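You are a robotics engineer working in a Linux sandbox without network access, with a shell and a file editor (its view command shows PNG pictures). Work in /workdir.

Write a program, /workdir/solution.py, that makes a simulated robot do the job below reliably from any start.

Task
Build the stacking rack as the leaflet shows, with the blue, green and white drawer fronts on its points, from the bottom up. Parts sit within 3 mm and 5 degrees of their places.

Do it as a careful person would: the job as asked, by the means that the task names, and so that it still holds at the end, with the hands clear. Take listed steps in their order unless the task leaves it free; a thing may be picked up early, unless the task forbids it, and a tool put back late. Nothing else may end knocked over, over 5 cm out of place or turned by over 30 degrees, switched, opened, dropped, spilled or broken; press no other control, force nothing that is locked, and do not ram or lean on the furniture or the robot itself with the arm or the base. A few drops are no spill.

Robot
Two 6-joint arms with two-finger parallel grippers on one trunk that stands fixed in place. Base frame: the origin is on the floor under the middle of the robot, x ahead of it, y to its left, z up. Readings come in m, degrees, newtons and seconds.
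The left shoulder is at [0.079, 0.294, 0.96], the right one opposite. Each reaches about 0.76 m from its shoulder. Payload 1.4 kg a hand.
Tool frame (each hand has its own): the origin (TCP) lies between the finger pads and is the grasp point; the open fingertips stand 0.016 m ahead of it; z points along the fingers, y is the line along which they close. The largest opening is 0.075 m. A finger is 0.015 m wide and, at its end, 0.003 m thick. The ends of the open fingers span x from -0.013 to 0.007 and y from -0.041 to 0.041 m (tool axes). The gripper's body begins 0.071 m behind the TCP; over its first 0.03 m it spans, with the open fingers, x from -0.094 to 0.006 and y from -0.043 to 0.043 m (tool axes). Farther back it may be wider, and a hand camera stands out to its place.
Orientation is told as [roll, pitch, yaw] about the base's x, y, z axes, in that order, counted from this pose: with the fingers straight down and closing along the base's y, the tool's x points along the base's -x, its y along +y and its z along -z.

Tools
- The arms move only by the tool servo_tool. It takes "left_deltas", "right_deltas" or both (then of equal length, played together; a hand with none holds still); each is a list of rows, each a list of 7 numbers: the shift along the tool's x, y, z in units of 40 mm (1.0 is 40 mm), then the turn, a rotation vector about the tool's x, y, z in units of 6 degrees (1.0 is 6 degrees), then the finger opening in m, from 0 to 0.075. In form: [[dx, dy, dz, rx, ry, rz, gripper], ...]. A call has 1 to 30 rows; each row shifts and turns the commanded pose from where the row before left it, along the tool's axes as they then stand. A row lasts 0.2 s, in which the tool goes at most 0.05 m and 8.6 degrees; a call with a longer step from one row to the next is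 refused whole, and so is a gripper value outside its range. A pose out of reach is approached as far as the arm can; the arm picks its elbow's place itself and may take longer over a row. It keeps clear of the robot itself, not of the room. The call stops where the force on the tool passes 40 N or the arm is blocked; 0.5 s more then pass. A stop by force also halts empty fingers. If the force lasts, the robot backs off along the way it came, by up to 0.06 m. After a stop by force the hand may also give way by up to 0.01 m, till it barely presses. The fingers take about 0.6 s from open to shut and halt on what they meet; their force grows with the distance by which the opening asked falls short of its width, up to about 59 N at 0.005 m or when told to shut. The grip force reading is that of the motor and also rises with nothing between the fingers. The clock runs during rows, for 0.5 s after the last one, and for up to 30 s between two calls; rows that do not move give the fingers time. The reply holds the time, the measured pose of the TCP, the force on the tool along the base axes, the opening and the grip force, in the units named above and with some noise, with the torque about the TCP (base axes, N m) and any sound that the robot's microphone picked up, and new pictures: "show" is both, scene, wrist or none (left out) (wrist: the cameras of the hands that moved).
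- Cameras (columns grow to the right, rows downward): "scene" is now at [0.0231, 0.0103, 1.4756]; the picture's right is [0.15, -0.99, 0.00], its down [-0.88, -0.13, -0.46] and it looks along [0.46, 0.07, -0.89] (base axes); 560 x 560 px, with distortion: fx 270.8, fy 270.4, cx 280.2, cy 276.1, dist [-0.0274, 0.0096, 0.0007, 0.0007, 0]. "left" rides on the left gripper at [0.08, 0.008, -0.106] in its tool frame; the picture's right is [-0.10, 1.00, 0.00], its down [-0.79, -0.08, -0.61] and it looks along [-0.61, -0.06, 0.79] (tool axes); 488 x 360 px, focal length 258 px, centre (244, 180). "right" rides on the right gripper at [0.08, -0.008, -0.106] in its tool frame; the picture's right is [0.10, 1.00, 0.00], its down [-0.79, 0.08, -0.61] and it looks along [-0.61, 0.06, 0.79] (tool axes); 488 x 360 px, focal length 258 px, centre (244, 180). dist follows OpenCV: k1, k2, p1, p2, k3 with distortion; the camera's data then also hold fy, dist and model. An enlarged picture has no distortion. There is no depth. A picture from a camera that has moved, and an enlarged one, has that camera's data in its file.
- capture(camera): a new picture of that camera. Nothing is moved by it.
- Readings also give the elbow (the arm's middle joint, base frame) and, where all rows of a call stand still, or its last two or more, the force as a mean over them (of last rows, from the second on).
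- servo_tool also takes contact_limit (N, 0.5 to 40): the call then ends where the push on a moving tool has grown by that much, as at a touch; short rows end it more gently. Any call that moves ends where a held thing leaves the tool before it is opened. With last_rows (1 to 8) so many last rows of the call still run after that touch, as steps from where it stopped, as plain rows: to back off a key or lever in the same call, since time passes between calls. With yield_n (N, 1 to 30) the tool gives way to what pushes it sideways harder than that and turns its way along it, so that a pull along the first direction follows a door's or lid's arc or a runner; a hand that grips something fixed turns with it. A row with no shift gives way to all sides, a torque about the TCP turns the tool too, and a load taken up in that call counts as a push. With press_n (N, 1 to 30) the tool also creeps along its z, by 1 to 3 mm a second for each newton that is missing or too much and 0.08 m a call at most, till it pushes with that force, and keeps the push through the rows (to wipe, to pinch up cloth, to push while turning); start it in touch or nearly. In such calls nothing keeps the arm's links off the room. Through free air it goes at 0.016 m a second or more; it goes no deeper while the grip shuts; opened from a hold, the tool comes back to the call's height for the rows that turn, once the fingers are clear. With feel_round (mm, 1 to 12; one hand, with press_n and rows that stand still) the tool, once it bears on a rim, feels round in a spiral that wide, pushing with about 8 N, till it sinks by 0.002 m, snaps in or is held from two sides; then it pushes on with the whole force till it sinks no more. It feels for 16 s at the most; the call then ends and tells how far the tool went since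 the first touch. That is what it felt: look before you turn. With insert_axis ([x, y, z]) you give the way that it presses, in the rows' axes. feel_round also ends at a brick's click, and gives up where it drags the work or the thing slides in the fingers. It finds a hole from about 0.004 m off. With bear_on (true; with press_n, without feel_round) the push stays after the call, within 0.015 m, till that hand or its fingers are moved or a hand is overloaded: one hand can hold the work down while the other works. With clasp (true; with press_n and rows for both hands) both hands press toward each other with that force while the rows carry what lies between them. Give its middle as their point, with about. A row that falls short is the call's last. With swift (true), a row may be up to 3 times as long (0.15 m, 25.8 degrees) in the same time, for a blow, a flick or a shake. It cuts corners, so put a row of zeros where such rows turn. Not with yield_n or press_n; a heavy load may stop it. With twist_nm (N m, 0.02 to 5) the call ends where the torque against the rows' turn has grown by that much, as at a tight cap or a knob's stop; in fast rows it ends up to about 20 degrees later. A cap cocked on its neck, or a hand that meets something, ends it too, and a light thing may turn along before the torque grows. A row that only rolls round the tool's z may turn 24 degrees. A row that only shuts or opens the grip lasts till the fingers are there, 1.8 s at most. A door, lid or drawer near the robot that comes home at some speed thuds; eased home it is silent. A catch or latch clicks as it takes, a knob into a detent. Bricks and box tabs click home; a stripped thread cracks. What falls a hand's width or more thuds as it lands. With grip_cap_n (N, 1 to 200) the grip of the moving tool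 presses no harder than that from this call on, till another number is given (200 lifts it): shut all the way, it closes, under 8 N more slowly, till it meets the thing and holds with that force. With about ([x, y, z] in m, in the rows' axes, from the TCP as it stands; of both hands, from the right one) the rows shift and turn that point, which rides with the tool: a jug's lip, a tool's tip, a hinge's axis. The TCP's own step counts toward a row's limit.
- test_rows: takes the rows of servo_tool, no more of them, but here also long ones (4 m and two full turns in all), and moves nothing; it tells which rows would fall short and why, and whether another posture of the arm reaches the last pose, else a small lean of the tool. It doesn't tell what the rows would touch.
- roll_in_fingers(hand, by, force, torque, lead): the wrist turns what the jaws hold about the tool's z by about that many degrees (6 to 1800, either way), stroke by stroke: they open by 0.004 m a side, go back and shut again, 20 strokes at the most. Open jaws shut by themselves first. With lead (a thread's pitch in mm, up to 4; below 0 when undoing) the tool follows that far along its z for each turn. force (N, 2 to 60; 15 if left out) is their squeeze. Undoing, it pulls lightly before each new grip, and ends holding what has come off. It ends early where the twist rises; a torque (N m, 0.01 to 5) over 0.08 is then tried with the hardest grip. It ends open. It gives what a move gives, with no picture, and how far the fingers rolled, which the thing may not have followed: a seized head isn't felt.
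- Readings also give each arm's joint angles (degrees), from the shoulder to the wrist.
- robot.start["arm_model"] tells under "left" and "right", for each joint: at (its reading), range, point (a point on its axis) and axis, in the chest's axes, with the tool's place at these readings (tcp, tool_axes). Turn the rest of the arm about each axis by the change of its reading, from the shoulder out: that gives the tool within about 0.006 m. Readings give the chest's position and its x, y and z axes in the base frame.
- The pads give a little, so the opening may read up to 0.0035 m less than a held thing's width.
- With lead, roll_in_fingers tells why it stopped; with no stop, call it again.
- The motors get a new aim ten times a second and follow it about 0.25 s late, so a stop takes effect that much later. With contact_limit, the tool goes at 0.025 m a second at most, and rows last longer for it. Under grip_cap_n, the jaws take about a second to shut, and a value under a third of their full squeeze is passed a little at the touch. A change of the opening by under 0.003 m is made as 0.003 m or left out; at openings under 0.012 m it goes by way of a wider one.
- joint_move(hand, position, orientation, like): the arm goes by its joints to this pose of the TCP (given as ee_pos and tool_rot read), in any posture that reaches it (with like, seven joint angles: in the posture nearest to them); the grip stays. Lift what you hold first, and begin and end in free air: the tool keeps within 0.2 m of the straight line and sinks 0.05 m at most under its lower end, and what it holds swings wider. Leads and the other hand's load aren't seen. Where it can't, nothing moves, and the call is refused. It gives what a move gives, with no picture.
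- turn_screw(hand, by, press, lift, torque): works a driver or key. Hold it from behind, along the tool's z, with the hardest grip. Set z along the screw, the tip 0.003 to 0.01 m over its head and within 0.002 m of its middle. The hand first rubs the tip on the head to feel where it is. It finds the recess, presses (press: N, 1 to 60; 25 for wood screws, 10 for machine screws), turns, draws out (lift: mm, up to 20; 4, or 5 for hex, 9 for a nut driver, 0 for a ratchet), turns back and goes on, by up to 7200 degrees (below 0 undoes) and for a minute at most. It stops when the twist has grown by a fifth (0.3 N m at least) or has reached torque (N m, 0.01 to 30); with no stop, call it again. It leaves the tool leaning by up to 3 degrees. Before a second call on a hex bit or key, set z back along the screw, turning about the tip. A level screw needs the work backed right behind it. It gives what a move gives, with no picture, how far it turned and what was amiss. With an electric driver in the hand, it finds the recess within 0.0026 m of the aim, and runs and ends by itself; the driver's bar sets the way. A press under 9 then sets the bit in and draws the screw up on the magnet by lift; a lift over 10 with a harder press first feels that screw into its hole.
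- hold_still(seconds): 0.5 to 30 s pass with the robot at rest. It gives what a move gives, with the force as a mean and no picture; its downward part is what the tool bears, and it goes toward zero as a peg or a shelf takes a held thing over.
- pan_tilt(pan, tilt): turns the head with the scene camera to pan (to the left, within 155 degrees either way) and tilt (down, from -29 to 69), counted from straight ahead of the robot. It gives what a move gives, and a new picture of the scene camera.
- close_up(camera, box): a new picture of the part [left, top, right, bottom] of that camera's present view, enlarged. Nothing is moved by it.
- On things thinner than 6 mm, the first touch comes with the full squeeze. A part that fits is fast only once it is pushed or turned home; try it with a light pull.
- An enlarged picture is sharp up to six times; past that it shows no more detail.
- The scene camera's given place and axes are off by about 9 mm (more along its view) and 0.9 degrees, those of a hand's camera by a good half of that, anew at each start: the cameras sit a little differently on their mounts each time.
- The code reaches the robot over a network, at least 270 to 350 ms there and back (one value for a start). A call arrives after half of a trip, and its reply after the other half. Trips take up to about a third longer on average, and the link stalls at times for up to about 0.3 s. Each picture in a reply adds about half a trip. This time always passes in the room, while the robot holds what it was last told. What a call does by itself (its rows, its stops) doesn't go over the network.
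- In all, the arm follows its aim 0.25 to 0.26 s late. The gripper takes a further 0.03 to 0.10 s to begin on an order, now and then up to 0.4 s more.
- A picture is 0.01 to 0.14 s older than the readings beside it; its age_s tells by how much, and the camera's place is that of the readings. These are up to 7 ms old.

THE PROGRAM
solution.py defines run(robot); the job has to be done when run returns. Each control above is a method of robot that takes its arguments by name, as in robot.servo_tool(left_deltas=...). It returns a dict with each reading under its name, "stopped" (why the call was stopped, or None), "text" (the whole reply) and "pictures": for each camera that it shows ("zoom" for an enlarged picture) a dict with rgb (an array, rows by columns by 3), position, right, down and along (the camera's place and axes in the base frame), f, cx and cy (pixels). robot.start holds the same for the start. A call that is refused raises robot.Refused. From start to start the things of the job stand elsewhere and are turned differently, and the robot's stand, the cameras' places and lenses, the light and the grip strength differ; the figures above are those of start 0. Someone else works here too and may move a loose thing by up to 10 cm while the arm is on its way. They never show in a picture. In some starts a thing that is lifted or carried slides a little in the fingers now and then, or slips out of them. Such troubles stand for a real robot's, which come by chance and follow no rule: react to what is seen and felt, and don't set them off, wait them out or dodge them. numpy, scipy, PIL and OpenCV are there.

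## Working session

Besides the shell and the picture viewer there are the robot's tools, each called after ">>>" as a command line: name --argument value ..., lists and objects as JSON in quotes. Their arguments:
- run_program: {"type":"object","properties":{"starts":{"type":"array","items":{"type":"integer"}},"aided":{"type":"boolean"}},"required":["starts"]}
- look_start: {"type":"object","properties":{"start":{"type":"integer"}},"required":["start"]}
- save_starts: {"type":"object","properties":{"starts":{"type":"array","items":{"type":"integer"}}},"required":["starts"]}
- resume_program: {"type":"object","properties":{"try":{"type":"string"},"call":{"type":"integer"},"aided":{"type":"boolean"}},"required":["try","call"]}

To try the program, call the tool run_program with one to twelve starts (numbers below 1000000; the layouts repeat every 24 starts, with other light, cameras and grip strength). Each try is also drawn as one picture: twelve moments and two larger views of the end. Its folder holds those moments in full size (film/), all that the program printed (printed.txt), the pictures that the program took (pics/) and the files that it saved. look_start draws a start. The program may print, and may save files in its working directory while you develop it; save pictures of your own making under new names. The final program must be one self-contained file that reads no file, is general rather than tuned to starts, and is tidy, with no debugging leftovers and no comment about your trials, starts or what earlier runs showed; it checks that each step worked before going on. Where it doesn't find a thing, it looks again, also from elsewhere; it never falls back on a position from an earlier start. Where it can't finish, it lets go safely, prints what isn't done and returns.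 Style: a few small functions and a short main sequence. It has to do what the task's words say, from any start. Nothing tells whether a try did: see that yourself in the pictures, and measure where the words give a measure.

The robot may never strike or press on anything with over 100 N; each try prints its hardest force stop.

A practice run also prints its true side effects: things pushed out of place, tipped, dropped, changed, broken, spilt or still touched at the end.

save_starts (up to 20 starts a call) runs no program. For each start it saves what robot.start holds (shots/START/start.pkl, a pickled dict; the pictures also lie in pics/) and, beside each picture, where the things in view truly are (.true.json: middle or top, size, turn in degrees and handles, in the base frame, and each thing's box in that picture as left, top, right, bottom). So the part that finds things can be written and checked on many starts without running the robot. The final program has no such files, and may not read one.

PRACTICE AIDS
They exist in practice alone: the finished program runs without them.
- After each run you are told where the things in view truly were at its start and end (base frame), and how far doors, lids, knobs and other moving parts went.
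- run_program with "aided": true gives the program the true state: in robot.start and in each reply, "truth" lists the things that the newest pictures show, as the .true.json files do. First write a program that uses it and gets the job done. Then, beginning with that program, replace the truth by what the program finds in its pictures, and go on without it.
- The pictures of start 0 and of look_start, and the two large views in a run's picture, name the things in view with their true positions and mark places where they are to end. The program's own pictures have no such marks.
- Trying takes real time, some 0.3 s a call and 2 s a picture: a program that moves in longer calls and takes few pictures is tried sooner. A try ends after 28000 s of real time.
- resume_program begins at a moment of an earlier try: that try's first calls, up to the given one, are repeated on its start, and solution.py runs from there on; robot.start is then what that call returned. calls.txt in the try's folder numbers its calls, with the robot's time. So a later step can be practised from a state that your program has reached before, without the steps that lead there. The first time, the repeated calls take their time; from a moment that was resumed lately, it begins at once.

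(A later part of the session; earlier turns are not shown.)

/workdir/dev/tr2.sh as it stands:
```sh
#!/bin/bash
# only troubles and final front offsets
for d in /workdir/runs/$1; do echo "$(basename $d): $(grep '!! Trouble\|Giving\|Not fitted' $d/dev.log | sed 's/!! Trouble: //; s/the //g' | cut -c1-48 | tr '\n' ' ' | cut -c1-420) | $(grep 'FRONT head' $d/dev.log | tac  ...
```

>>> run_program --starts '[494,495,496,497,504,505,506,507,508,509,510,511]' --aided true

```text
start 494: the program ran to its end; ended at 1531 s after 646 calls; force stops 0; side effects: none; picture: runs/064_start494/film.png
truly, at the start (base frame, m): rack base middle [0.511, 0.251, 0.764], turned 168.0 degrees; pointed rail middle [0.285, -0.08, 0.751], turned 3.0 degrees; pointed rail middle [0.337, -0.078, 0.751], turned 3.0 degrees; blue slab front middle [0.429, 0.498, 0.761], turned -91.0 degrees; rack post middle [0.303, -0.197, 0.785], turned -72.0 degrees; rack post middle [0.363, -0.202, 0.785], turned -80.0 degrees; rack post middle [0.568, -0.18, 0.785], turned -66.0 degrees; rack post middle [0.478, -0.14, 0.785], turned -59.0 degrees; pointed rail middle [0.404, -0.064, 0.751], turned 0.0 degrees; pointed rail middle [0.482, 0.016, 0.751], turned 180.0 degrees; green slab front middle [0.575, 0.51, 0.761], turned -94.0 degrees; rack post middle [0.248, -0.286, 0.785], turned -80.0 degrees; rack post middle [0.429, -0.307, 0.785], turned -105.0 degrees; rack post middle [0.366, -0.255, 0.785], turned -102.0 degrees; rack post middle [0.517, -0.196, 0.785], turned -109.0 degrees; pointed rail middle [0.737, 0.116, 0.751], turned 133.0 degrees
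truly, at the end (base frame, m): rack base middle [0.427, 0.234, 0.764], turned -158.0 degrees; pointed rail middle [0.506, 0.266, 0.771], turned 22.0 degrees; pointed rail middle [0.348, 0.202, 0.771], turned 22.0 degrees; blue slab front middle [0.427, 0.235, 0.803], turned -158.0 degrees; rack post middle [0.482, 0.325, 0.817], turned 67.0 degrees; rack post middle [0.482, 0.325, 0.891], turned -91.0 degrees; rack post middle [0.372, 0.143, 0.817], turned 39.0 degrees; pointed rail middle [0.506, 0.266, 0.845], turned 22.0 degrees; pointed rail middle [0.348, 0.202, 0.845], turned -158.0 degrees; green slab front middle [0.428, 0.234, 0.877], turned -158.0 degrees; rack post middle [0.324, 0.262, 0.891], turned -88.0 degrees; rack post middle [0.372, 0.143, 0.891], turned -102.0 degrees; rack post middle [0.53, 0.206, 0.891], turned -94.0 degrees; rack post middle [0.324, 0.261, 0.817], turned -12.0 degrees; pointed rail middle [0.348, 0.202, 0.919], turned 22.0 degrees; pointed rail middle [0.506, 0.266, 0.919], turned -158.0 degrees
[340] the right arm fell short: stopped in row 6 (right hand): the held thin
[353] the right arm fell short: out of reach.
[354] the right arm has no clear path.
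[585] the white front has been shifted.
[646] The rack is built.

start 495: the program ran to its end; ended at 1186 s after 487 calls; force stops 0; side effects: none; picture: runs/064_start495/film.png
truly, at the start (base frame, m): rack base middle [0.481, 0.272, 0.764], turned 87.0 degrees; pointed rail middle [0.273, 0.048, 0.751], turned 0.0 degrees; pointed rail middle [0.378, 0.037, 0.751], turned 157.0 degrees; blue slab front middle [0.438, 0.597, 0.761], turned -87.0 degrees; rack post middle [0.272, -0.159, 0.785], turned -107.0 degrees; rack post middle [0.342, -0.115, 0.785], turned -87.0 degrees; rack post middle [0.503, -0.092, 0.785], turned -123.0 degrees; rack post middle [0.627, -0.097, 0.785], turned -96.0 degrees; pointed rail middle [0.335, -0.32, 0.751], turned 91.0 degrees; pointed rail middle [0.45, -0.01, 0.751], turned 0.0 degrees; green slab front middle [0.566, 0.621, 0.761], turned 82.0 degrees; rack post middle [0.418, -0.143, 0.785], turned -68.0 degrees; rack post middle [0.462, -0.259, 0.785], turned -77.0 degrees; rack post middle [0.395, -0.098, 0.785], turned -102.0 degrees; rack post middle [0.535, -0.232, 0.785], turned -61.0 degrees; pointed rail middle [0.499, 0.029, 0.751], turned 177.0 degrees
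truly, at the end (base frame, m): rack base middle [0.436, 0.31, 0.764], turned 61.0 degrees; pointed rail middle [0.478, 0.385, 0.771], turned 61.0 degrees; pointed rail middle [0.396, 0.236, 0.771], turned -119.0 degrees; blue slab front middle [0.436, 0.311, 0.803], turned -119.0 degrees; rack post middle [0.452, 0.205, 0.817], turned 6.0 degrees; rack post middle [0.533, 0.354, 0.891], turned -101.0 degrees; rack post middle [0.452, 0.205, 0.891], turned -63.0 degrees; pointed rail middle [0.396, 0.235, 0.919], turned 61.0 degrees; pointed rail middle [0.396, 0.236, 0.845], turned 61.0 degrees; green slab front middle [0.436, 0.31, 0.877], turned 61.0 degrees; rack post middle [0.34, 0.266, 0.817], turned -51.0 degrees; rack post middle [0.422, 0.415, 0.891], turned -56.0 degrees; rack post middle [0.421, 0.416, 0.817], turned -67.0 degrees; rack post middle [0.339, 0.266, 0.891], turned 34.0 degrees; pointed rail middle [0.478, 0.385, 0.845], turned -118.0 degrees; pointed rail middle [0.478, 0.384, 0.919], turned -119.0 degrees
[487] The rack is built.

start 496: the program ran to its end; ended at 1364 s after 559 calls; force stops 0; side effects: none; picture: runs/064_start496/film.png
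truly, at the start (base frame, m): rack base middle [0.496, 0.31, 0.764], turned -86.0 degrees; pointed rail middle [0.297, 0.127, 0.751], turned 179.0 degrees; pointed rail middle [0.503, 0.135, 0.751], turned -84.0 degrees; blue slab front middle [0.486, 0.608, 0.761], turned -89.0 degrees; rack post middle [0.33, -0.082, 0.785], turned -83.0 degrees; rack post middle [0.371, -0.091, 0.785], turned -90.0 degrees; rack post middle [0.436, -0.096, 0.785], turned -53.0 degrees; rack post middle [0.594, -0.099, 0.785], turned -110.0 degrees; pointed rail middle [0.422, 0.022, 0.751], turned 115.0 degrees; pointed rail middle [0.717, 0.1, 0.751], turned 38.0 degrees; green slab front middle [0.619, 0.612, 0.761], turned -96.0 degrees; rack post middle [0.364, -0.202, 0.785], turned -65.0 degrees; rack post middle [0.412, -0.14, 0.785], turned -80.0 degrees; rack post middle [0.539, -0.113, 0.785], turned -127.0 degrees; rack post middle [0.651, -0.122, 0.785], turned -90.0 degrees; pointed rail middle [0.475, -0.293, 0.751], turned 97.0 degrees
truly, at the end (base frame, m): rack base middle [0.417, 0.312, 0.764], turned -140.0 degrees; pointed rail middle [0.353, 0.257, 0.771], turned -140.0 degrees; pointed rail middle [0.482, 0.367, 0.845], turned -140.0 degrees; blue slab front middle [0.417, 0.313, 0.803], turned -139.0 degrees; rack post middle [0.441, 0.416, 0.817], turned 87.0 degrees; rack post middle [0.394, 0.208, 0.817], turned -10.0 degrees; rack post middle [0.394, 0.208, 0.891], turned -70.0 degrees; pointed rail middle [0.482, 0.367, 0.771], turned 40.0 degrees; pointed rail middle [0.353, 0.257, 0.845], turned 40.0 degrees; green slab front middle [0.417, 0.314, 0.877], turned -141.0 degrees; rack post middle [0.524, 0.318, 0.891], turned -55.0 degrees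; rack post middle [0.311, 0.305, 0.817], turned 66.0 degrees; rack post middle [0.441, 0.416, 0.891], turned 28.0 degrees; rack post middle [0.311, 0.306, 0.891], turned -15.0 degrees; pointed rail middle [0.353, 0.257, 0.919], turned 41.0 degrees; pointed rail middle [0.482, 0.367, 0.919], turned 40.0 degrees
[559] The rack is built.

start 497: the program ran to its end; ended at 1239 s after 527 calls; force stops 0; side effects: none; picture: runs/064_start497/film.png
truly, at the start (base frame, m): rack base middle [0.556, 0.17, 0.764], turned 172.0 degrees; pointed rail middle [0.298, -0.217, 0.751], turned 166.0 degrees; pointed rail middle [0.367, -0.101, 0.751], turned 4.0 degrees; blue slab front middle [0.464, 0.514, 0.761], turned -90.0 degrees; rack post middle [0.369, -0.218, 0.785], turned -83.0 degrees; rack post middle [0.514, -0.202, 0.785], turned -53.0 degrees; rack post middle [0.43, -0.236, 0.785], turned -55.0 degrees; rack post middle [0.517, -0.256, 0.785], turned -87.0 degrees; pointed rail middle [0.463, -0.046, 0.751], turned -19.0 degrees; pointed rail middle [0.407, -0.381, 0.751], turned -96.0 degrees; green slab front middle [0.599, 0.475, 0.761], turned -96.0 degrees; rack post middle [0.371, -0.269, 0.785], turned -56.0 degrees; rack post middle [0.42, -0.288, 0.785], turned -91.0 degrees; rack post middle [0.573, -0.22, 0.785], turned -93.0 degrees; rack post middle [0.538, -0.295, 0.785], turned -80.0 degrees; pointed rail middle [0.591, -0.11, 0.751], turned 3.0 degrees
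truly, at the end (base frame, m): rack base middle [0.464, 0.169, 0.764], turned -155.0 degrees; pointed rail middle [0.541, 0.205, 0.771], turned 25.0 degrees; blue slab front middle [0.464, 0.168, 0.803], turned -155.0 degrees; rack post middle [0.359, 0.19, 0.891], turned 16.0 degrees; pointed rail middle [0.387, 0.133, 0.771], turned 25.0 degrees; pointed rail middle [0.387, 0.132, 0.845], turned 25.0 degrees; green slab front middle [0.463, 0.169, 0.877], turned -155.0 degrees; rack post middle [0.568, 0.147, 0.891], turned -47.0 degrees; rack post middle [0.414, 0.075, 0.817], turned -81.0 degrees; rack post middle [0.359, 0.191, 0.817], turned 8.0 degrees; rack post middle [0.414, 0.074, 0.891], turned -40.0 degrees; pointed rail middle [0.541, 0.205, 0.919], turned 25.0 degrees; pointed rail middle [0.387, 0.132, 0.919], turned 25.0 degrees; white slab front middle [0.463, 0.169, 0.951], turned -155.0 degrees; tie bar middle [0.437, 0.226, 0.926], turned -155.0 degrees; tie bar middle [0.491, 0.111, 0.926], turned 25.0 degrees
[527] The rack is built.

start 504: the program ran to its end; ended at 1216 s after 508 calls; force stops 0; side effects: none; picture: runs/064_start504/film.png
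truly, at the start (base frame, m): rack base middle [0.588, 0.299, 0.764], turned -93.0 degrees; pointed rail middle [0.446, 0.032, 0.751], turned 77.0 degrees; pointed rail middle [0.564, -0.056, 0.751], turned -94.0 degrees; blue slab front middle [0.524, 0.576, 0.761], turned -86.0 degrees; rack post middle [0.37, -0.079, 0.785], turned -122.0 degrees; rack post middle [0.426, -0.055, 0.785], turned -61.0 degrees; rack post middle [0.517, -0.158, 0.785], turned -93.0 degrees; rack post middle [0.627, -0.151, 0.785], turned -101.0 degrees; pointed rail middle [0.486, 0.101, 0.751], turned -90.0 degrees; pointed rail middle [0.446, -0.306, 0.751], turned 77.0 degrees; green slab front middle [0.655, 0.57, 0.761], turned -85.0 degrees; rack post middle [0.404, -0.132, 0.785], turned -107.0 degrees; rack post middle [0.465, -0.166, 0.785], turned -115.0 degrees; rack post middle [0.507, -0.206, 0.785], turned -89.0 degrees; rack post middle [0.653, -0.212, 0.785], turned -54.0 degrees; pointed rail middle [0.765, 0.176, 0.751], turned 44.0 degrees
truly, at the end (base frame, m): rack base middle [0.494, 0.274, 0.764], turned -138.0 degrees; pointed rail middle [0.431, 0.218, 0.771], turned 42.0 degrees; pointed rail middle [0.558, 0.331, 0.845], turned -138.0 degrees; blue slab front middle [0.493, 0.274, 0.803], turned -138.0 degrees; rack post middle [0.515, 0.378, 0.817], turned -64.0 degrees; rack post middle [0.473, 0.17, 0.891], turned -72.0 degrees; pointed rail middle [0.43, 0.218, 0.919], turned 42.0 degrees; green slab front middle [0.494, 0.275, 0.877], turned -138.0 degrees; rack post middle [0.473, 0.17, 0.817], turned -103.0 degrees; rack post middle [0.388, 0.265, 0.817], turned 4.0 degrees; rack post middle [0.515, 0.378, 0.891], turned 48.0 degrees;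 rack post middle [0.388, 0.265, 0.891], turned 9.0 degrees; pointed rail middle [0.557, 0.331, 0.919], turned 42.0 degrees; pointed rail middle [0.431, 0.218, 0.845], turned 42.0 degrees; white slab front middle [0.494, 0.274, 0.951], turned -137.0 degrees; tie bar middle [0.451, 0.322, 0.926], turned -138.0 degrees
[508] The rack is built.

start 505: the program ran to its end; ended at 1438 s after 601 calls; force stops 0; side effects: none; picture: runs/064_start505/film.png
truly, at the start (base frame, m): rack base middle [0.511, 0.203, 0.764], turned -97.0 degrees; pointed rail middle [0.293, -0.057, 0.751], turned 139.0 degrees; pointed rail middle [0.404, -0.068, 0.751], turned -3.0 degrees; blue slab front middle [0.429, 0.494, 0.761], turned -91.0 degrees; rack post middle [0.303, -0.165, 0.785], turned -85.0 degrees; rack post middle [0.386, -0.187, 0.785], turned -84.0 degrees; rack post middle [0.559, -0.199, 0.785], turned -91.0 degrees; rack post middle [0.475, -0.213, 0.785], turned -57.0 degrees; pointed rail middle [0.522, -0.346, 0.751], turned 36.0 degrees; pointed rail middle [0.473, -0.036, 0.751], turned -2.0 degrees; green slab front middle [0.579, 0.534, 0.761], turned -91.0 degrees; rack post middle [0.259, -0.22, 0.785], turned -106.0 degrees; rack post middle [0.314, -0.286, 0.785], turned -72.0 degrees; rack post middle [0.373, -0.289, 0.785], turned -110.0 degrees; rack post middle [0.4, -0.242, 0.785], turned -75.0 degrees; pointed rail middle [0.531, -0.071, 0.751], turned 175.0 degrees
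truly, at the end (base frame, m): rack base middle [0.412, 0.216, 0.764], turned -53.0 degrees; pointed rail middle [0.464, 0.148, 0.771], turned -53.0 degrees; pointed rail middle [0.362, 0.284, 0.771], turned 127.0 degrees; blue slab front middle [0.413, 0.215, 0.803], turned -53.0 degrees; rack post middle [0.31, 0.245, 0.817], turned -122.0 degrees; rack post middle [0.413, 0.11, 0.891], turned -68.0 degrees; rack post middle [0.413, 0.11, 0.817], turned -7.0 degrees; pointed rail middle [0.464, 0.148, 0.919], turned 127.0 degrees; pointed rail middle [0.464, 0.148, 0.845], turned 127.0 degrees; green slab front middle [0.413, 0.216, 0.877], turned -53.0 degrees; rack post middle [0.413, 0.323, 0.891], turned 55.0 degrees; rack post middle [0.31, 0.246, 0.891], turned 30.0 degrees; rack post middle [0.515, 0.187, 0.891], turned 24.0 degrees; pointed rail middle [0.362, 0.284, 0.845], turned -53.0 degrees; pointed rail middle [0.362, 0.284, 0.919], turned -53.0 degrees; white slab front middle [0.413, 0.215, 0.951], turned -53.0 degrees
[482] the tie does not sit right.
[553] the tie lies otherwise than it seemed.
[601] The rack is built.

start 506: the program ran to its end; ended at 1332 s after 547 calls; force stops 0; side effects: none; picture: runs/064_start506/film.png
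truly, at the start (base frame, m): rack base middle [0.51, 0.265, 0.764], turned -91.0 degrees; pointed rail middle [0.337, -0.011, 0.751], turned -1.0 degrees; pointed rail middle [0.441, 0.049, 0.751], turned 13.0 degrees; blue slab front middle [0.472, 0.554, 0.761], turned -89.0 degrees; rack post middle [0.451, -0.067, 0.785], turned -107.0 degrees; rack post middle [0.376, -0.139, 0.785], turned -107.0 degrees; rack post middle [0.46, -0.132, 0.785], turned -86.0 degrees; rack post middle [0.602, -0.062, 0.785], turned -119.0 degrees; pointed rail middle [0.702, 0.044, 0.751], turned -6.0 degrees; pointed rail middle [0.503, 0.033, 0.751], turned 2.0 degrees; green slab front middle [0.623, 0.575, 0.761], turned -86.0 degrees; rack post middle [0.297, -0.127, 0.785], turned -103.0 degrees; rack post middle [0.426, -0.243, 0.785], turned -69.0 degrees; rack post middle [0.626, -0.135, 0.785], turned -101.0 degrees; rack post middle [0.536, -0.208, 0.785], turned -67.0 degrees; pointed rail middle [0.613, 0.054, 0.751], turned -1.0 degrees
truly, at the end (base frame, m): rack base middle [0.411, 0.237, 0.764], turned -45.0 degrees; pointed rail middle [0.471, 0.177, 0.771], turned 135.0 degrees; pointed rail middle [0.471, 0.177, 0.845], turned 135.0 degrees; blue slab front middle [0.411, 0.237, 0.803], turned -45.0 degrees; rack post middle [0.425, 0.132, 0.817], turned 176.0 degrees; rack post middle [0.305, 0.252, 0.817], turned -129.0 degrees; rack post middle [0.516, 0.222, 0.891], turned -45.0 degrees; pointed rail middle [0.351, 0.298, 0.919], turned -45.0 degrees; pointed rail middle [0.351, 0.297, 0.771], turned 135.0 degrees; green slab front middle [0.41, 0.237, 0.877], turned -45.0 degrees; rack post middle [0.305, 0.252, 0.891], turned -54.0 degrees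; rack post middle [0.425, 0.132, 0.891], turned -21.0 degrees; pointed rail middle [0.471, 0.177, 0.919], turned 135.0 degrees; pointed rail middle [0.351, 0.298, 0.845], turned 135.0 degrees; white slab front middle [0.411, 0.238, 0.951], turned -46.0 degrees; tie bar middle [0.456, 0.282, 0.926], turned -45.0 degrees
[38] the left arm fell short: stopped in row 8 (left hand): the held thing 
[547] The rack is built.

start 507: the program ran to its end; ended at 1182 s after 521 calls; force stops 0; side effects: none; picture: runs/064_start507/film.png
truly, at the start (base frame, m): rack base middle [0.495, 0.3, 0.764], turned -90.0 degrees; pointed rail middle [0.356, 0.051, 0.751], turned 19.0 degrees; pointed rail middle [0.286, -0.004, 0.751], turned 1.0 degrees; blue slab front middle [0.479, 0.636, 0.761], turned -87.0 degrees; rack post middle [0.344, -0.107, 0.785], turned -118.0 degrees; rack post middle [0.446, -0.108, 0.785], turned -99.0 degrees; rack post middle [0.509, -0.094, 0.785], turned -107.0 degrees; rack post middle [0.558, -0.102, 0.785], turned -77.0 degrees; pointed rail middle [0.457, 0.013, 0.751], turned 156.0 degrees; pointed rail middle [0.75, 0.241, 0.751], turned -112.0 degrees; green slab front middle [0.62, 0.657, 0.761], turned -101.0 degrees; rack post middle [0.35, -0.172, 0.785], turned -80.0 degrees; rack post middle [0.491, -0.198, 0.785], turned -86.0 degrees; rack post middle [0.618, -0.15, 0.785], turned -67.0 degrees; rack post middle [0.569, -0.163, 0.785], turned -77.0 degrees; pointed rail middle [0.549, 0.037, 0.751], turned 169.0 degrees
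truly, at the end (base frame, m): rack base middle [0.417, 0.32, 0.764], turned -125.0 degrees; pointed rail middle [0.467, 0.389, 0.771], turned 55.0 degrees; pointed rail middle [0.369, 0.25, 0.771], turned 55.0 degrees; blue slab front middle [0.417, 0.32, 0.803], turned -125.0 degrees; rack post middle [0.421, 0.214, 0.817], turned -92.0 degrees; rack post middle [0.316, 0.287, 0.817], turned -101.0 degrees; rack post middle [0.518, 0.352, 0.891], turned -70.0 degrees; pointed rail middle [0.466, 0.389, 0.845], turned -125.0 degrees; pointed rail middle [0.466, 0.389, 0.919], turned -125.0 degrees; green slab front middle [0.417, 0.321, 0.877], turned -125.0 degrees; rack post middle [0.414, 0.426, 0.817], turned 94.0 degrees; rack post middle [0.414, 0.426, 0.891], turned 62.0 degrees; rack post middle [0.316, 0.287, 0.891], turned 8.0 degrees; rack post middle [0.421, 0.213, 0.891], turned -53.0 degrees; pointed rail middle [0.369, 0.25, 0.845], turned -125.0 degrees; pointed rail middle [0.368, 0.25, 0.919], turned -125.0 degrees
[521] The rack is built.

start 508: the program ran to its end; ended at 1187 s after 520 calls; force stops 0; side effects: none; picture: runs/064_start508/film.png
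truly, at the start (base frame, m): rack base middle [0.57, 0.265, 0.764], turned 2.0 degrees; pointed rail middle [0.325, 0.021, 0.751], turned 6.0 degrees; pointed rail middle [0.396, 0.04, 0.751], turned 1.0 degrees; blue slab front middle [0.472, 0.659, 0.761], turned -87.0 degrees; rack post middle [0.339, -0.092, 0.785], turned -86.0 degrees; rack post middle [0.407, -0.104, 0.785], turned -94.0 degrees; rack post middle [0.544, 0.013, 0.785], turned -88.0 degrees; rack post middle [0.59, 0.026, 0.785], turned -115.0 degrees; pointed rail middle [0.452, -0.004, 0.751], turned -2.0 degrees; pointed rail middle [0.5, 0.018, 0.751], turned -2.0 degrees; green slab front middle [0.615, 0.64, 0.761], turned -74.0 degrees; rack post middle [0.363, -0.19, 0.785], turned -90.0 degrees; rack post middle [0.41, -0.195, 0.785], turned -115.0 degrees; rack post middle [0.537, -0.095, 0.785], turned -100.0 degrees; rack post middle [0.496, -0.166, 0.785], turned -94.0 degrees; pointed rail middle [0.739, 0.092, 0.751], turned -130.0 degrees
truly, at the end (base frame, m): rack base middle [0.492, 0.266, 0.764], turned 38.0 degrees; pointed rail middle [0.426, 0.213, 0.771], turned 38.0 degrees; pointed rail middle [0.559, 0.319, 0.771], turned 38.0 degrees; blue slab front middle [0.492, 0.266, 0.803], turned -142.0 degrees; rack post middle [0.519, 0.369, 0.817], turned 47.0 degrees; rack post middle [0.466, 0.163, 0.817], turned -128.0 degrees; rack post middle [0.599, 0.268, 0.891], turned -134.0 degrees; pointed rail middle [0.559, 0.319, 0.845], turned 38.0 degrees; pointed rail middle [0.426, 0.213, 0.845], turned 38.0 degrees; green slab front middle [0.492, 0.267, 0.877], turned -142.0 degrees; rack post middle [0.386, 0.263, 0.817], turned 22.0 degrees; rack post middle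 [0.519, 0.369, 0.891], turned 28.0 degrees; rack post middle [0.465, 0.163, 0.891], turned -106.0 degrees; rack post middle [0.386, 0.263, 0.891], turned 24.0 degrees; pointed rail middle [0.559, 0.319, 0.919], turned -142.0 degrees; pointed rail middle [0.426, 0.212, 0.919], turned 38.0 degrees
[421] the left arm fell short: stopped in row 4 (left hand): the held thing 
[520] The rack is built.

start 509: the program ran to its end; ended at 1276 s after 544 calls; force stops 0; side effects: none; picture: runs/064_start509/film.png
truly, at the start (base frame, m): rack base middle [0.502, 0.299, 0.764], turned -92.0 degrees; pointed rail middle [0.316, 0.012, 0.751], turned 18.0 degrees; pointed rail middle [0.398, 0.024, 0.751], turned -4.0 degrees; blue slab front middle [0.493, 0.664, 0.761], turned -102.0 degrees; rack post middle [0.349, -0.108, 0.785], turned -88.0 degrees; rack post middle [0.481, -0.046, 0.785], turned -100.0 degrees; rack post middle [0.43, -0.092, 0.785], turned -75.0 degrees; rack post middle [0.549, -0.1, 0.785], turned -105.0 degrees; pointed rail middle [0.549, 0.082, 0.751], turned 29.0 degrees; pointed rail middle [0.352, -0.157, 0.751], turned 84.0 degrees; green slab front middle [0.642, 0.654, 0.761], turned -85.0 degrees; rack post middle [0.411, -0.208, 0.785], turned -87.0 degrees; rack post middle [0.487, -0.208, 0.785], turned -86.0 degrees; rack post middle [0.494, -0.118, 0.785], turned -58.0 degrees; rack post middle [0.573, -0.148, 0.785], turned -115.0 degrees; pointed rail middle [0.761, 0.082, 0.751], turned -65.0 degrees
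truly, at the end (base frame, m): rack base middle [0.467, 0.366, 0.764], turned -127.0 degrees; pointed rail middle [0.416, 0.298, 0.771], turned 53.0 degrees; pointed rail middle [0.519, 0.433, 0.771], turned 53.0 degrees; blue slab front middle [0.467, 0.365, 0.803], turned -127.0 degrees; rack post middle [0.467, 0.259, 0.817], turned -93.0 degrees; rack post middle [0.468, 0.472, 0.817], turned 82.0 degrees; rack post middle [0.468, 0.472, 0.891], turned 39.0 degrees; pointed rail middle [0.52, 0.433, 0.845], turned 53.0 degrees; pointed rail middle [0.416, 0.298, 0.845], turned 53.0 degrees; green slab front middle [0.467, 0.365, 0.877], turned -127.0 degrees; rack post middle [0.57, 0.394, 0.891], turned -66.0 degrees; rack post middle [0.467, 0.259, 0.891], turned -72.0 degrees; rack post middle [0.365, 0.336, 0.817], turned 72.0 degrees; rack post middle [0.365, 0.336, 0.891], turned 15.0 degrees; pointed rail middle [0.417, 0.297, 0.919], turned -127.0 degrees; pointed rail middle [0.519, 0.433, 0.919], turned -127.0 degrees
[414] the tie is not where it was expected.
[544] The rack is built.

start 510: the program ran to its end; ended at 1355 s after 560 calls; force stops 0; side effects: none; picture: runs/064_start510/film.png
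truly, at the start (base frame, m): rack base middle [0.547, 0.224, 0.764], turned -89.0 degrees; pointed rail middle [0.362, 0.011, 0.751], turned -9.0 degrees; pointed rail middle [0.397, -0.354, 0.751], turned 127.0 degrees; blue slab front middle [0.513, 0.502, 0.761], turned -90.0 degrees; rack post middle [0.366, -0.168, 0.785], turned -110.0 degrees; rack post middle [0.551, -0.073, 0.785], turned -117.0 degrees; rack post middle [0.629, -0.059, 0.785], turned -122.0 degrees; rack post middle [0.717, -0.099, 0.785], turned -56.0 degrees; pointed rail middle [0.456, -0.027, 0.751], turned 27.0 degrees; pointed rail middle [0.673, 0.19, 0.751], turned -174.0 degrees; green slab front middle [0.635, 0.485, 0.761], turned -82.0 degrees; rack post middle [0.341, -0.256, 0.785], turned -92.0 degrees; rack post middle [0.483, -0.254, 0.785], turned -104.0 degrees; rack post middle [0.536, -0.207, 0.785], turned -102.0 degrees; rack post middle [0.742, -0.221, 0.785], turned -80.0 degrees; pointed rail middle [0.639, 0.008, 0.751], turned -77.0 degrees
truly, at the end (base frame, m): rack base middle [0.472, 0.207, 0.764], turned -54.0 degrees; pointed rail middle [0.522, 0.139, 0.771], turned 126.0 degrees; pointed rail middle [0.522, 0.139, 0.845], turned 126.0 degrees; blue slab front middle [0.473, 0.207, 0.803], turned -54.0 degrees; rack post middle [0.573, 0.176, 0.891], turned -55.0 degrees; rack post middle [0.37, 0.239, 0.891], turned 18.0 degrees; pointed rail middle [0.422, 0.276, 0.771], turned 126.0 degrees; pointed rail middle [0.422, 0.277, 0.919], turned -54.0 degrees; green slab front middle [0.473, 0.207, 0.877], turned -54.0 degrees; rack post middle [0.37, 0.239, 0.817], turned -114.0 degrees; rack post middle [0.47, 0.102, 0.891], turned -98.0 degrees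; rack post middle [0.47, 0.101, 0.817], turned -76.0 degrees; pointed rail middle [0.422, 0.277, 0.845], turned -54.0 degrees; pointed rail middle [0.521, 0.139, 0.919], turned -54.0 degrees; white slab front middle [0.472, 0.208, 0.951], turned -54.0 degrees; tie bar middle [0.523, 0.245, 0.926], turned 126.0 degrees
[560] The rack is built.

start 511: the program ran to its end; ended at 1279 s after 552 calls; force stops 0; side effects: none; picture: runs/064_start511/film.png
truly, at the start (base frame, m): rack base middle [0.498, 0.26, 0.764], turned 88.0 degrees; pointed rail middle [0.313, 0.093, 0.751], turned -5.0 degrees; pointed rail middle [0.375, 0.05, 0.751], turned 2.0 degrees; blue slab front middle [0.472, 0.613, 0.761], turned -91.0 degrees; rack post middle [0.325, -0.106, 0.785], turned -80.0 degrees; rack post middle [0.371, -0.072, 0.785], turned -82.0 degrees; rack post middle [0.482, -0.1, 0.785], turned -104.0 degrees; rack post middle [0.524, -0.096, 0.785], turned -80.0 degrees; pointed rail middle [0.442, 0.04, 0.751], turned 0.0 degrees; pointed rail middle [0.477, -0.228, 0.751], turned 97.0 degrees; green slab front middle [0.591, 0.658, 0.761], turned -89.0 degrees; rack post middle [0.38, -0.15, 0.785], turned -98.0 degrees; rack post middle [0.316, -0.174, 0.785], turned -101.0 degrees; rack post middle [0.592, -0.072, 0.785], turned -103.0 degrees; rack post middle [0.502, -0.161, 0.785], turned -106.0 degrees; pointed rail middle [0.554, 0.059, 0.751], turned -116.0 degrees
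truly, at the end (base frame, m): rack base middle [0.465, 0.324, 0.764], turned 53.0 degrees; pointed rail middle [0.414, 0.256, 0.771], turned 53.0 degrees; pointed rail middle [0.517, 0.392, 0.771], turned 53.0 degrees; blue slab front middle [0.465, 0.325, 0.803], turned -127.0 degrees; rack post middle [0.465, 0.43, 0.817], turned -72.0 degrees; rack post middle [0.568, 0.353, 0.891], turned -125.0 degrees; rack post middle [0.465, 0.43, 0.891], turned 77.0 degrees; pointed rail middle [0.517, 0.391, 0.845], turned 53.0 degrees; pointed rail middle [0.516, 0.392, 0.919], turned 53.0 degrees; green slab front middle [0.465, 0.324, 0.877], turned -127.0 degrees; rack post middle [0.363, 0.295, 0.817], turned -88.0 degrees; rack post middle [0.465, 0.217, 0.817], turned -83.0 degrees; rack post middle [0.363, 0.294, 0.891], turned -119.0 degrees; rack post middle [0.465, 0.217, 0.891], turned -92.0 degrees; pointed rail middle [0.414, 0.256, 0.845], turned -127.0 degrees; pointed rail middle [0.414, 0.256, 0.919], turned 53.0 degrees
[398] the left arm fell short: stopped in row 5 (left hand): the held thing 
[552] The rack is built.
```

```bash
cd /workdir/dev; ./tr2.sh '064*' 2>&1 | head -60; python3 fin.py '064*'
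```

```text
064_start494: [340] right arm fell short: stopped in row 6 (ri [353] right arm fell short: out of reach. [354] right arm has no clear path. [355] right arm has no clear path. [356] right arm has no clear path. [368] right arm fell short: out of reach. [369] right arm has no clear path. [370] right arm has no clear path. [371] right arm has no clear path. [585] white front has been shifted.  | wh3 [-0.8 0.2]  gr2 [-0.5 0.8] true [-0.9 0.5] bl1 [-0.1 -1.3] true [-0.3 -0.9] 
064_start495:  | wh3 [-0.7 0.4]  gr2 [-1.4 1.3] true [-0.1 0.1] bl1 [0.1 1.4] true [0.8 0.5] 
064_start496:  | wh3 [ 0.5 -0.9]  gr2 [0.1 1.6] true [1.2 1.5] bl1 [0.3 0.8] true [0.6 0.7] 
064_start497:  | wh3 [-0.1 -0.5]  gr2 [ 0.7 -0.9] true [ 0.9 -0.5] bl1 [0.6 0.9] true [0.4 0.9] 
064_start504:  | wh3 [-0.3 -0.8] true [0.3 0.5] gr2 [-0.3 0.9] true [0.5 0.7] bl1 [-0.8 0.6] true [-0.8 0.7] 
064_start505: [482] tie does not sit right. [553] tie lies otherwise than it seemed.  | wh3 [-0.8 -0. ]  gr2 [-0.4 -0. ] true [-0.6 -0.7] bl1 [-1.2 0.7] true [-1.4 -0.2] 
064_start506: [38] left arm fell short: stopped in row 8 (left  | wh3 [ 0.3 -1.3]  gr2 [0.8 0.9] true [0.5 0.7] bl1 [-0.3 0.5] true [-0. -0.] 
064_start507:  | wh3 [-0.5 -0.1]  gr2 [-0.1 1.3] true [0.8 0.6] bl1 [-0.2 1. ] true [-0. 0.] 
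064_start508: [421] left arm fell short: stopped in row 4 (lef [440] left arm fell short: stopped in row 4 (lef  | wh3 [0.4 0.4]  gr2 [-0.1 1.2] true [0.6 0.8] bl1 [-0.6 0.6] true [-0. -0.] 
064_start509: [414] tie is not where it was expected.  | wh3 [-0.7 -0.1]  gr2 [-0.9 0.1] true [-0.8 -0.7] bl1 [-0.5 0.4] true [-0.8 -0.6] 
064_start510:  | wh3 [0.4 0.1]  gr2 [-1.4 0.1] true [-1.5 -0.1] bl1 [-1. 0.1] true [-1.4 -0.2] 
064_start511: [398] left arm fell short: stopped in row 5 (lef  | wh3 [-0.8 0.7]  gr2 [-0.4 0.1] true [ 0.5 -0.7] bl1 [1. 0.7] true [0.8 0.6] 
```

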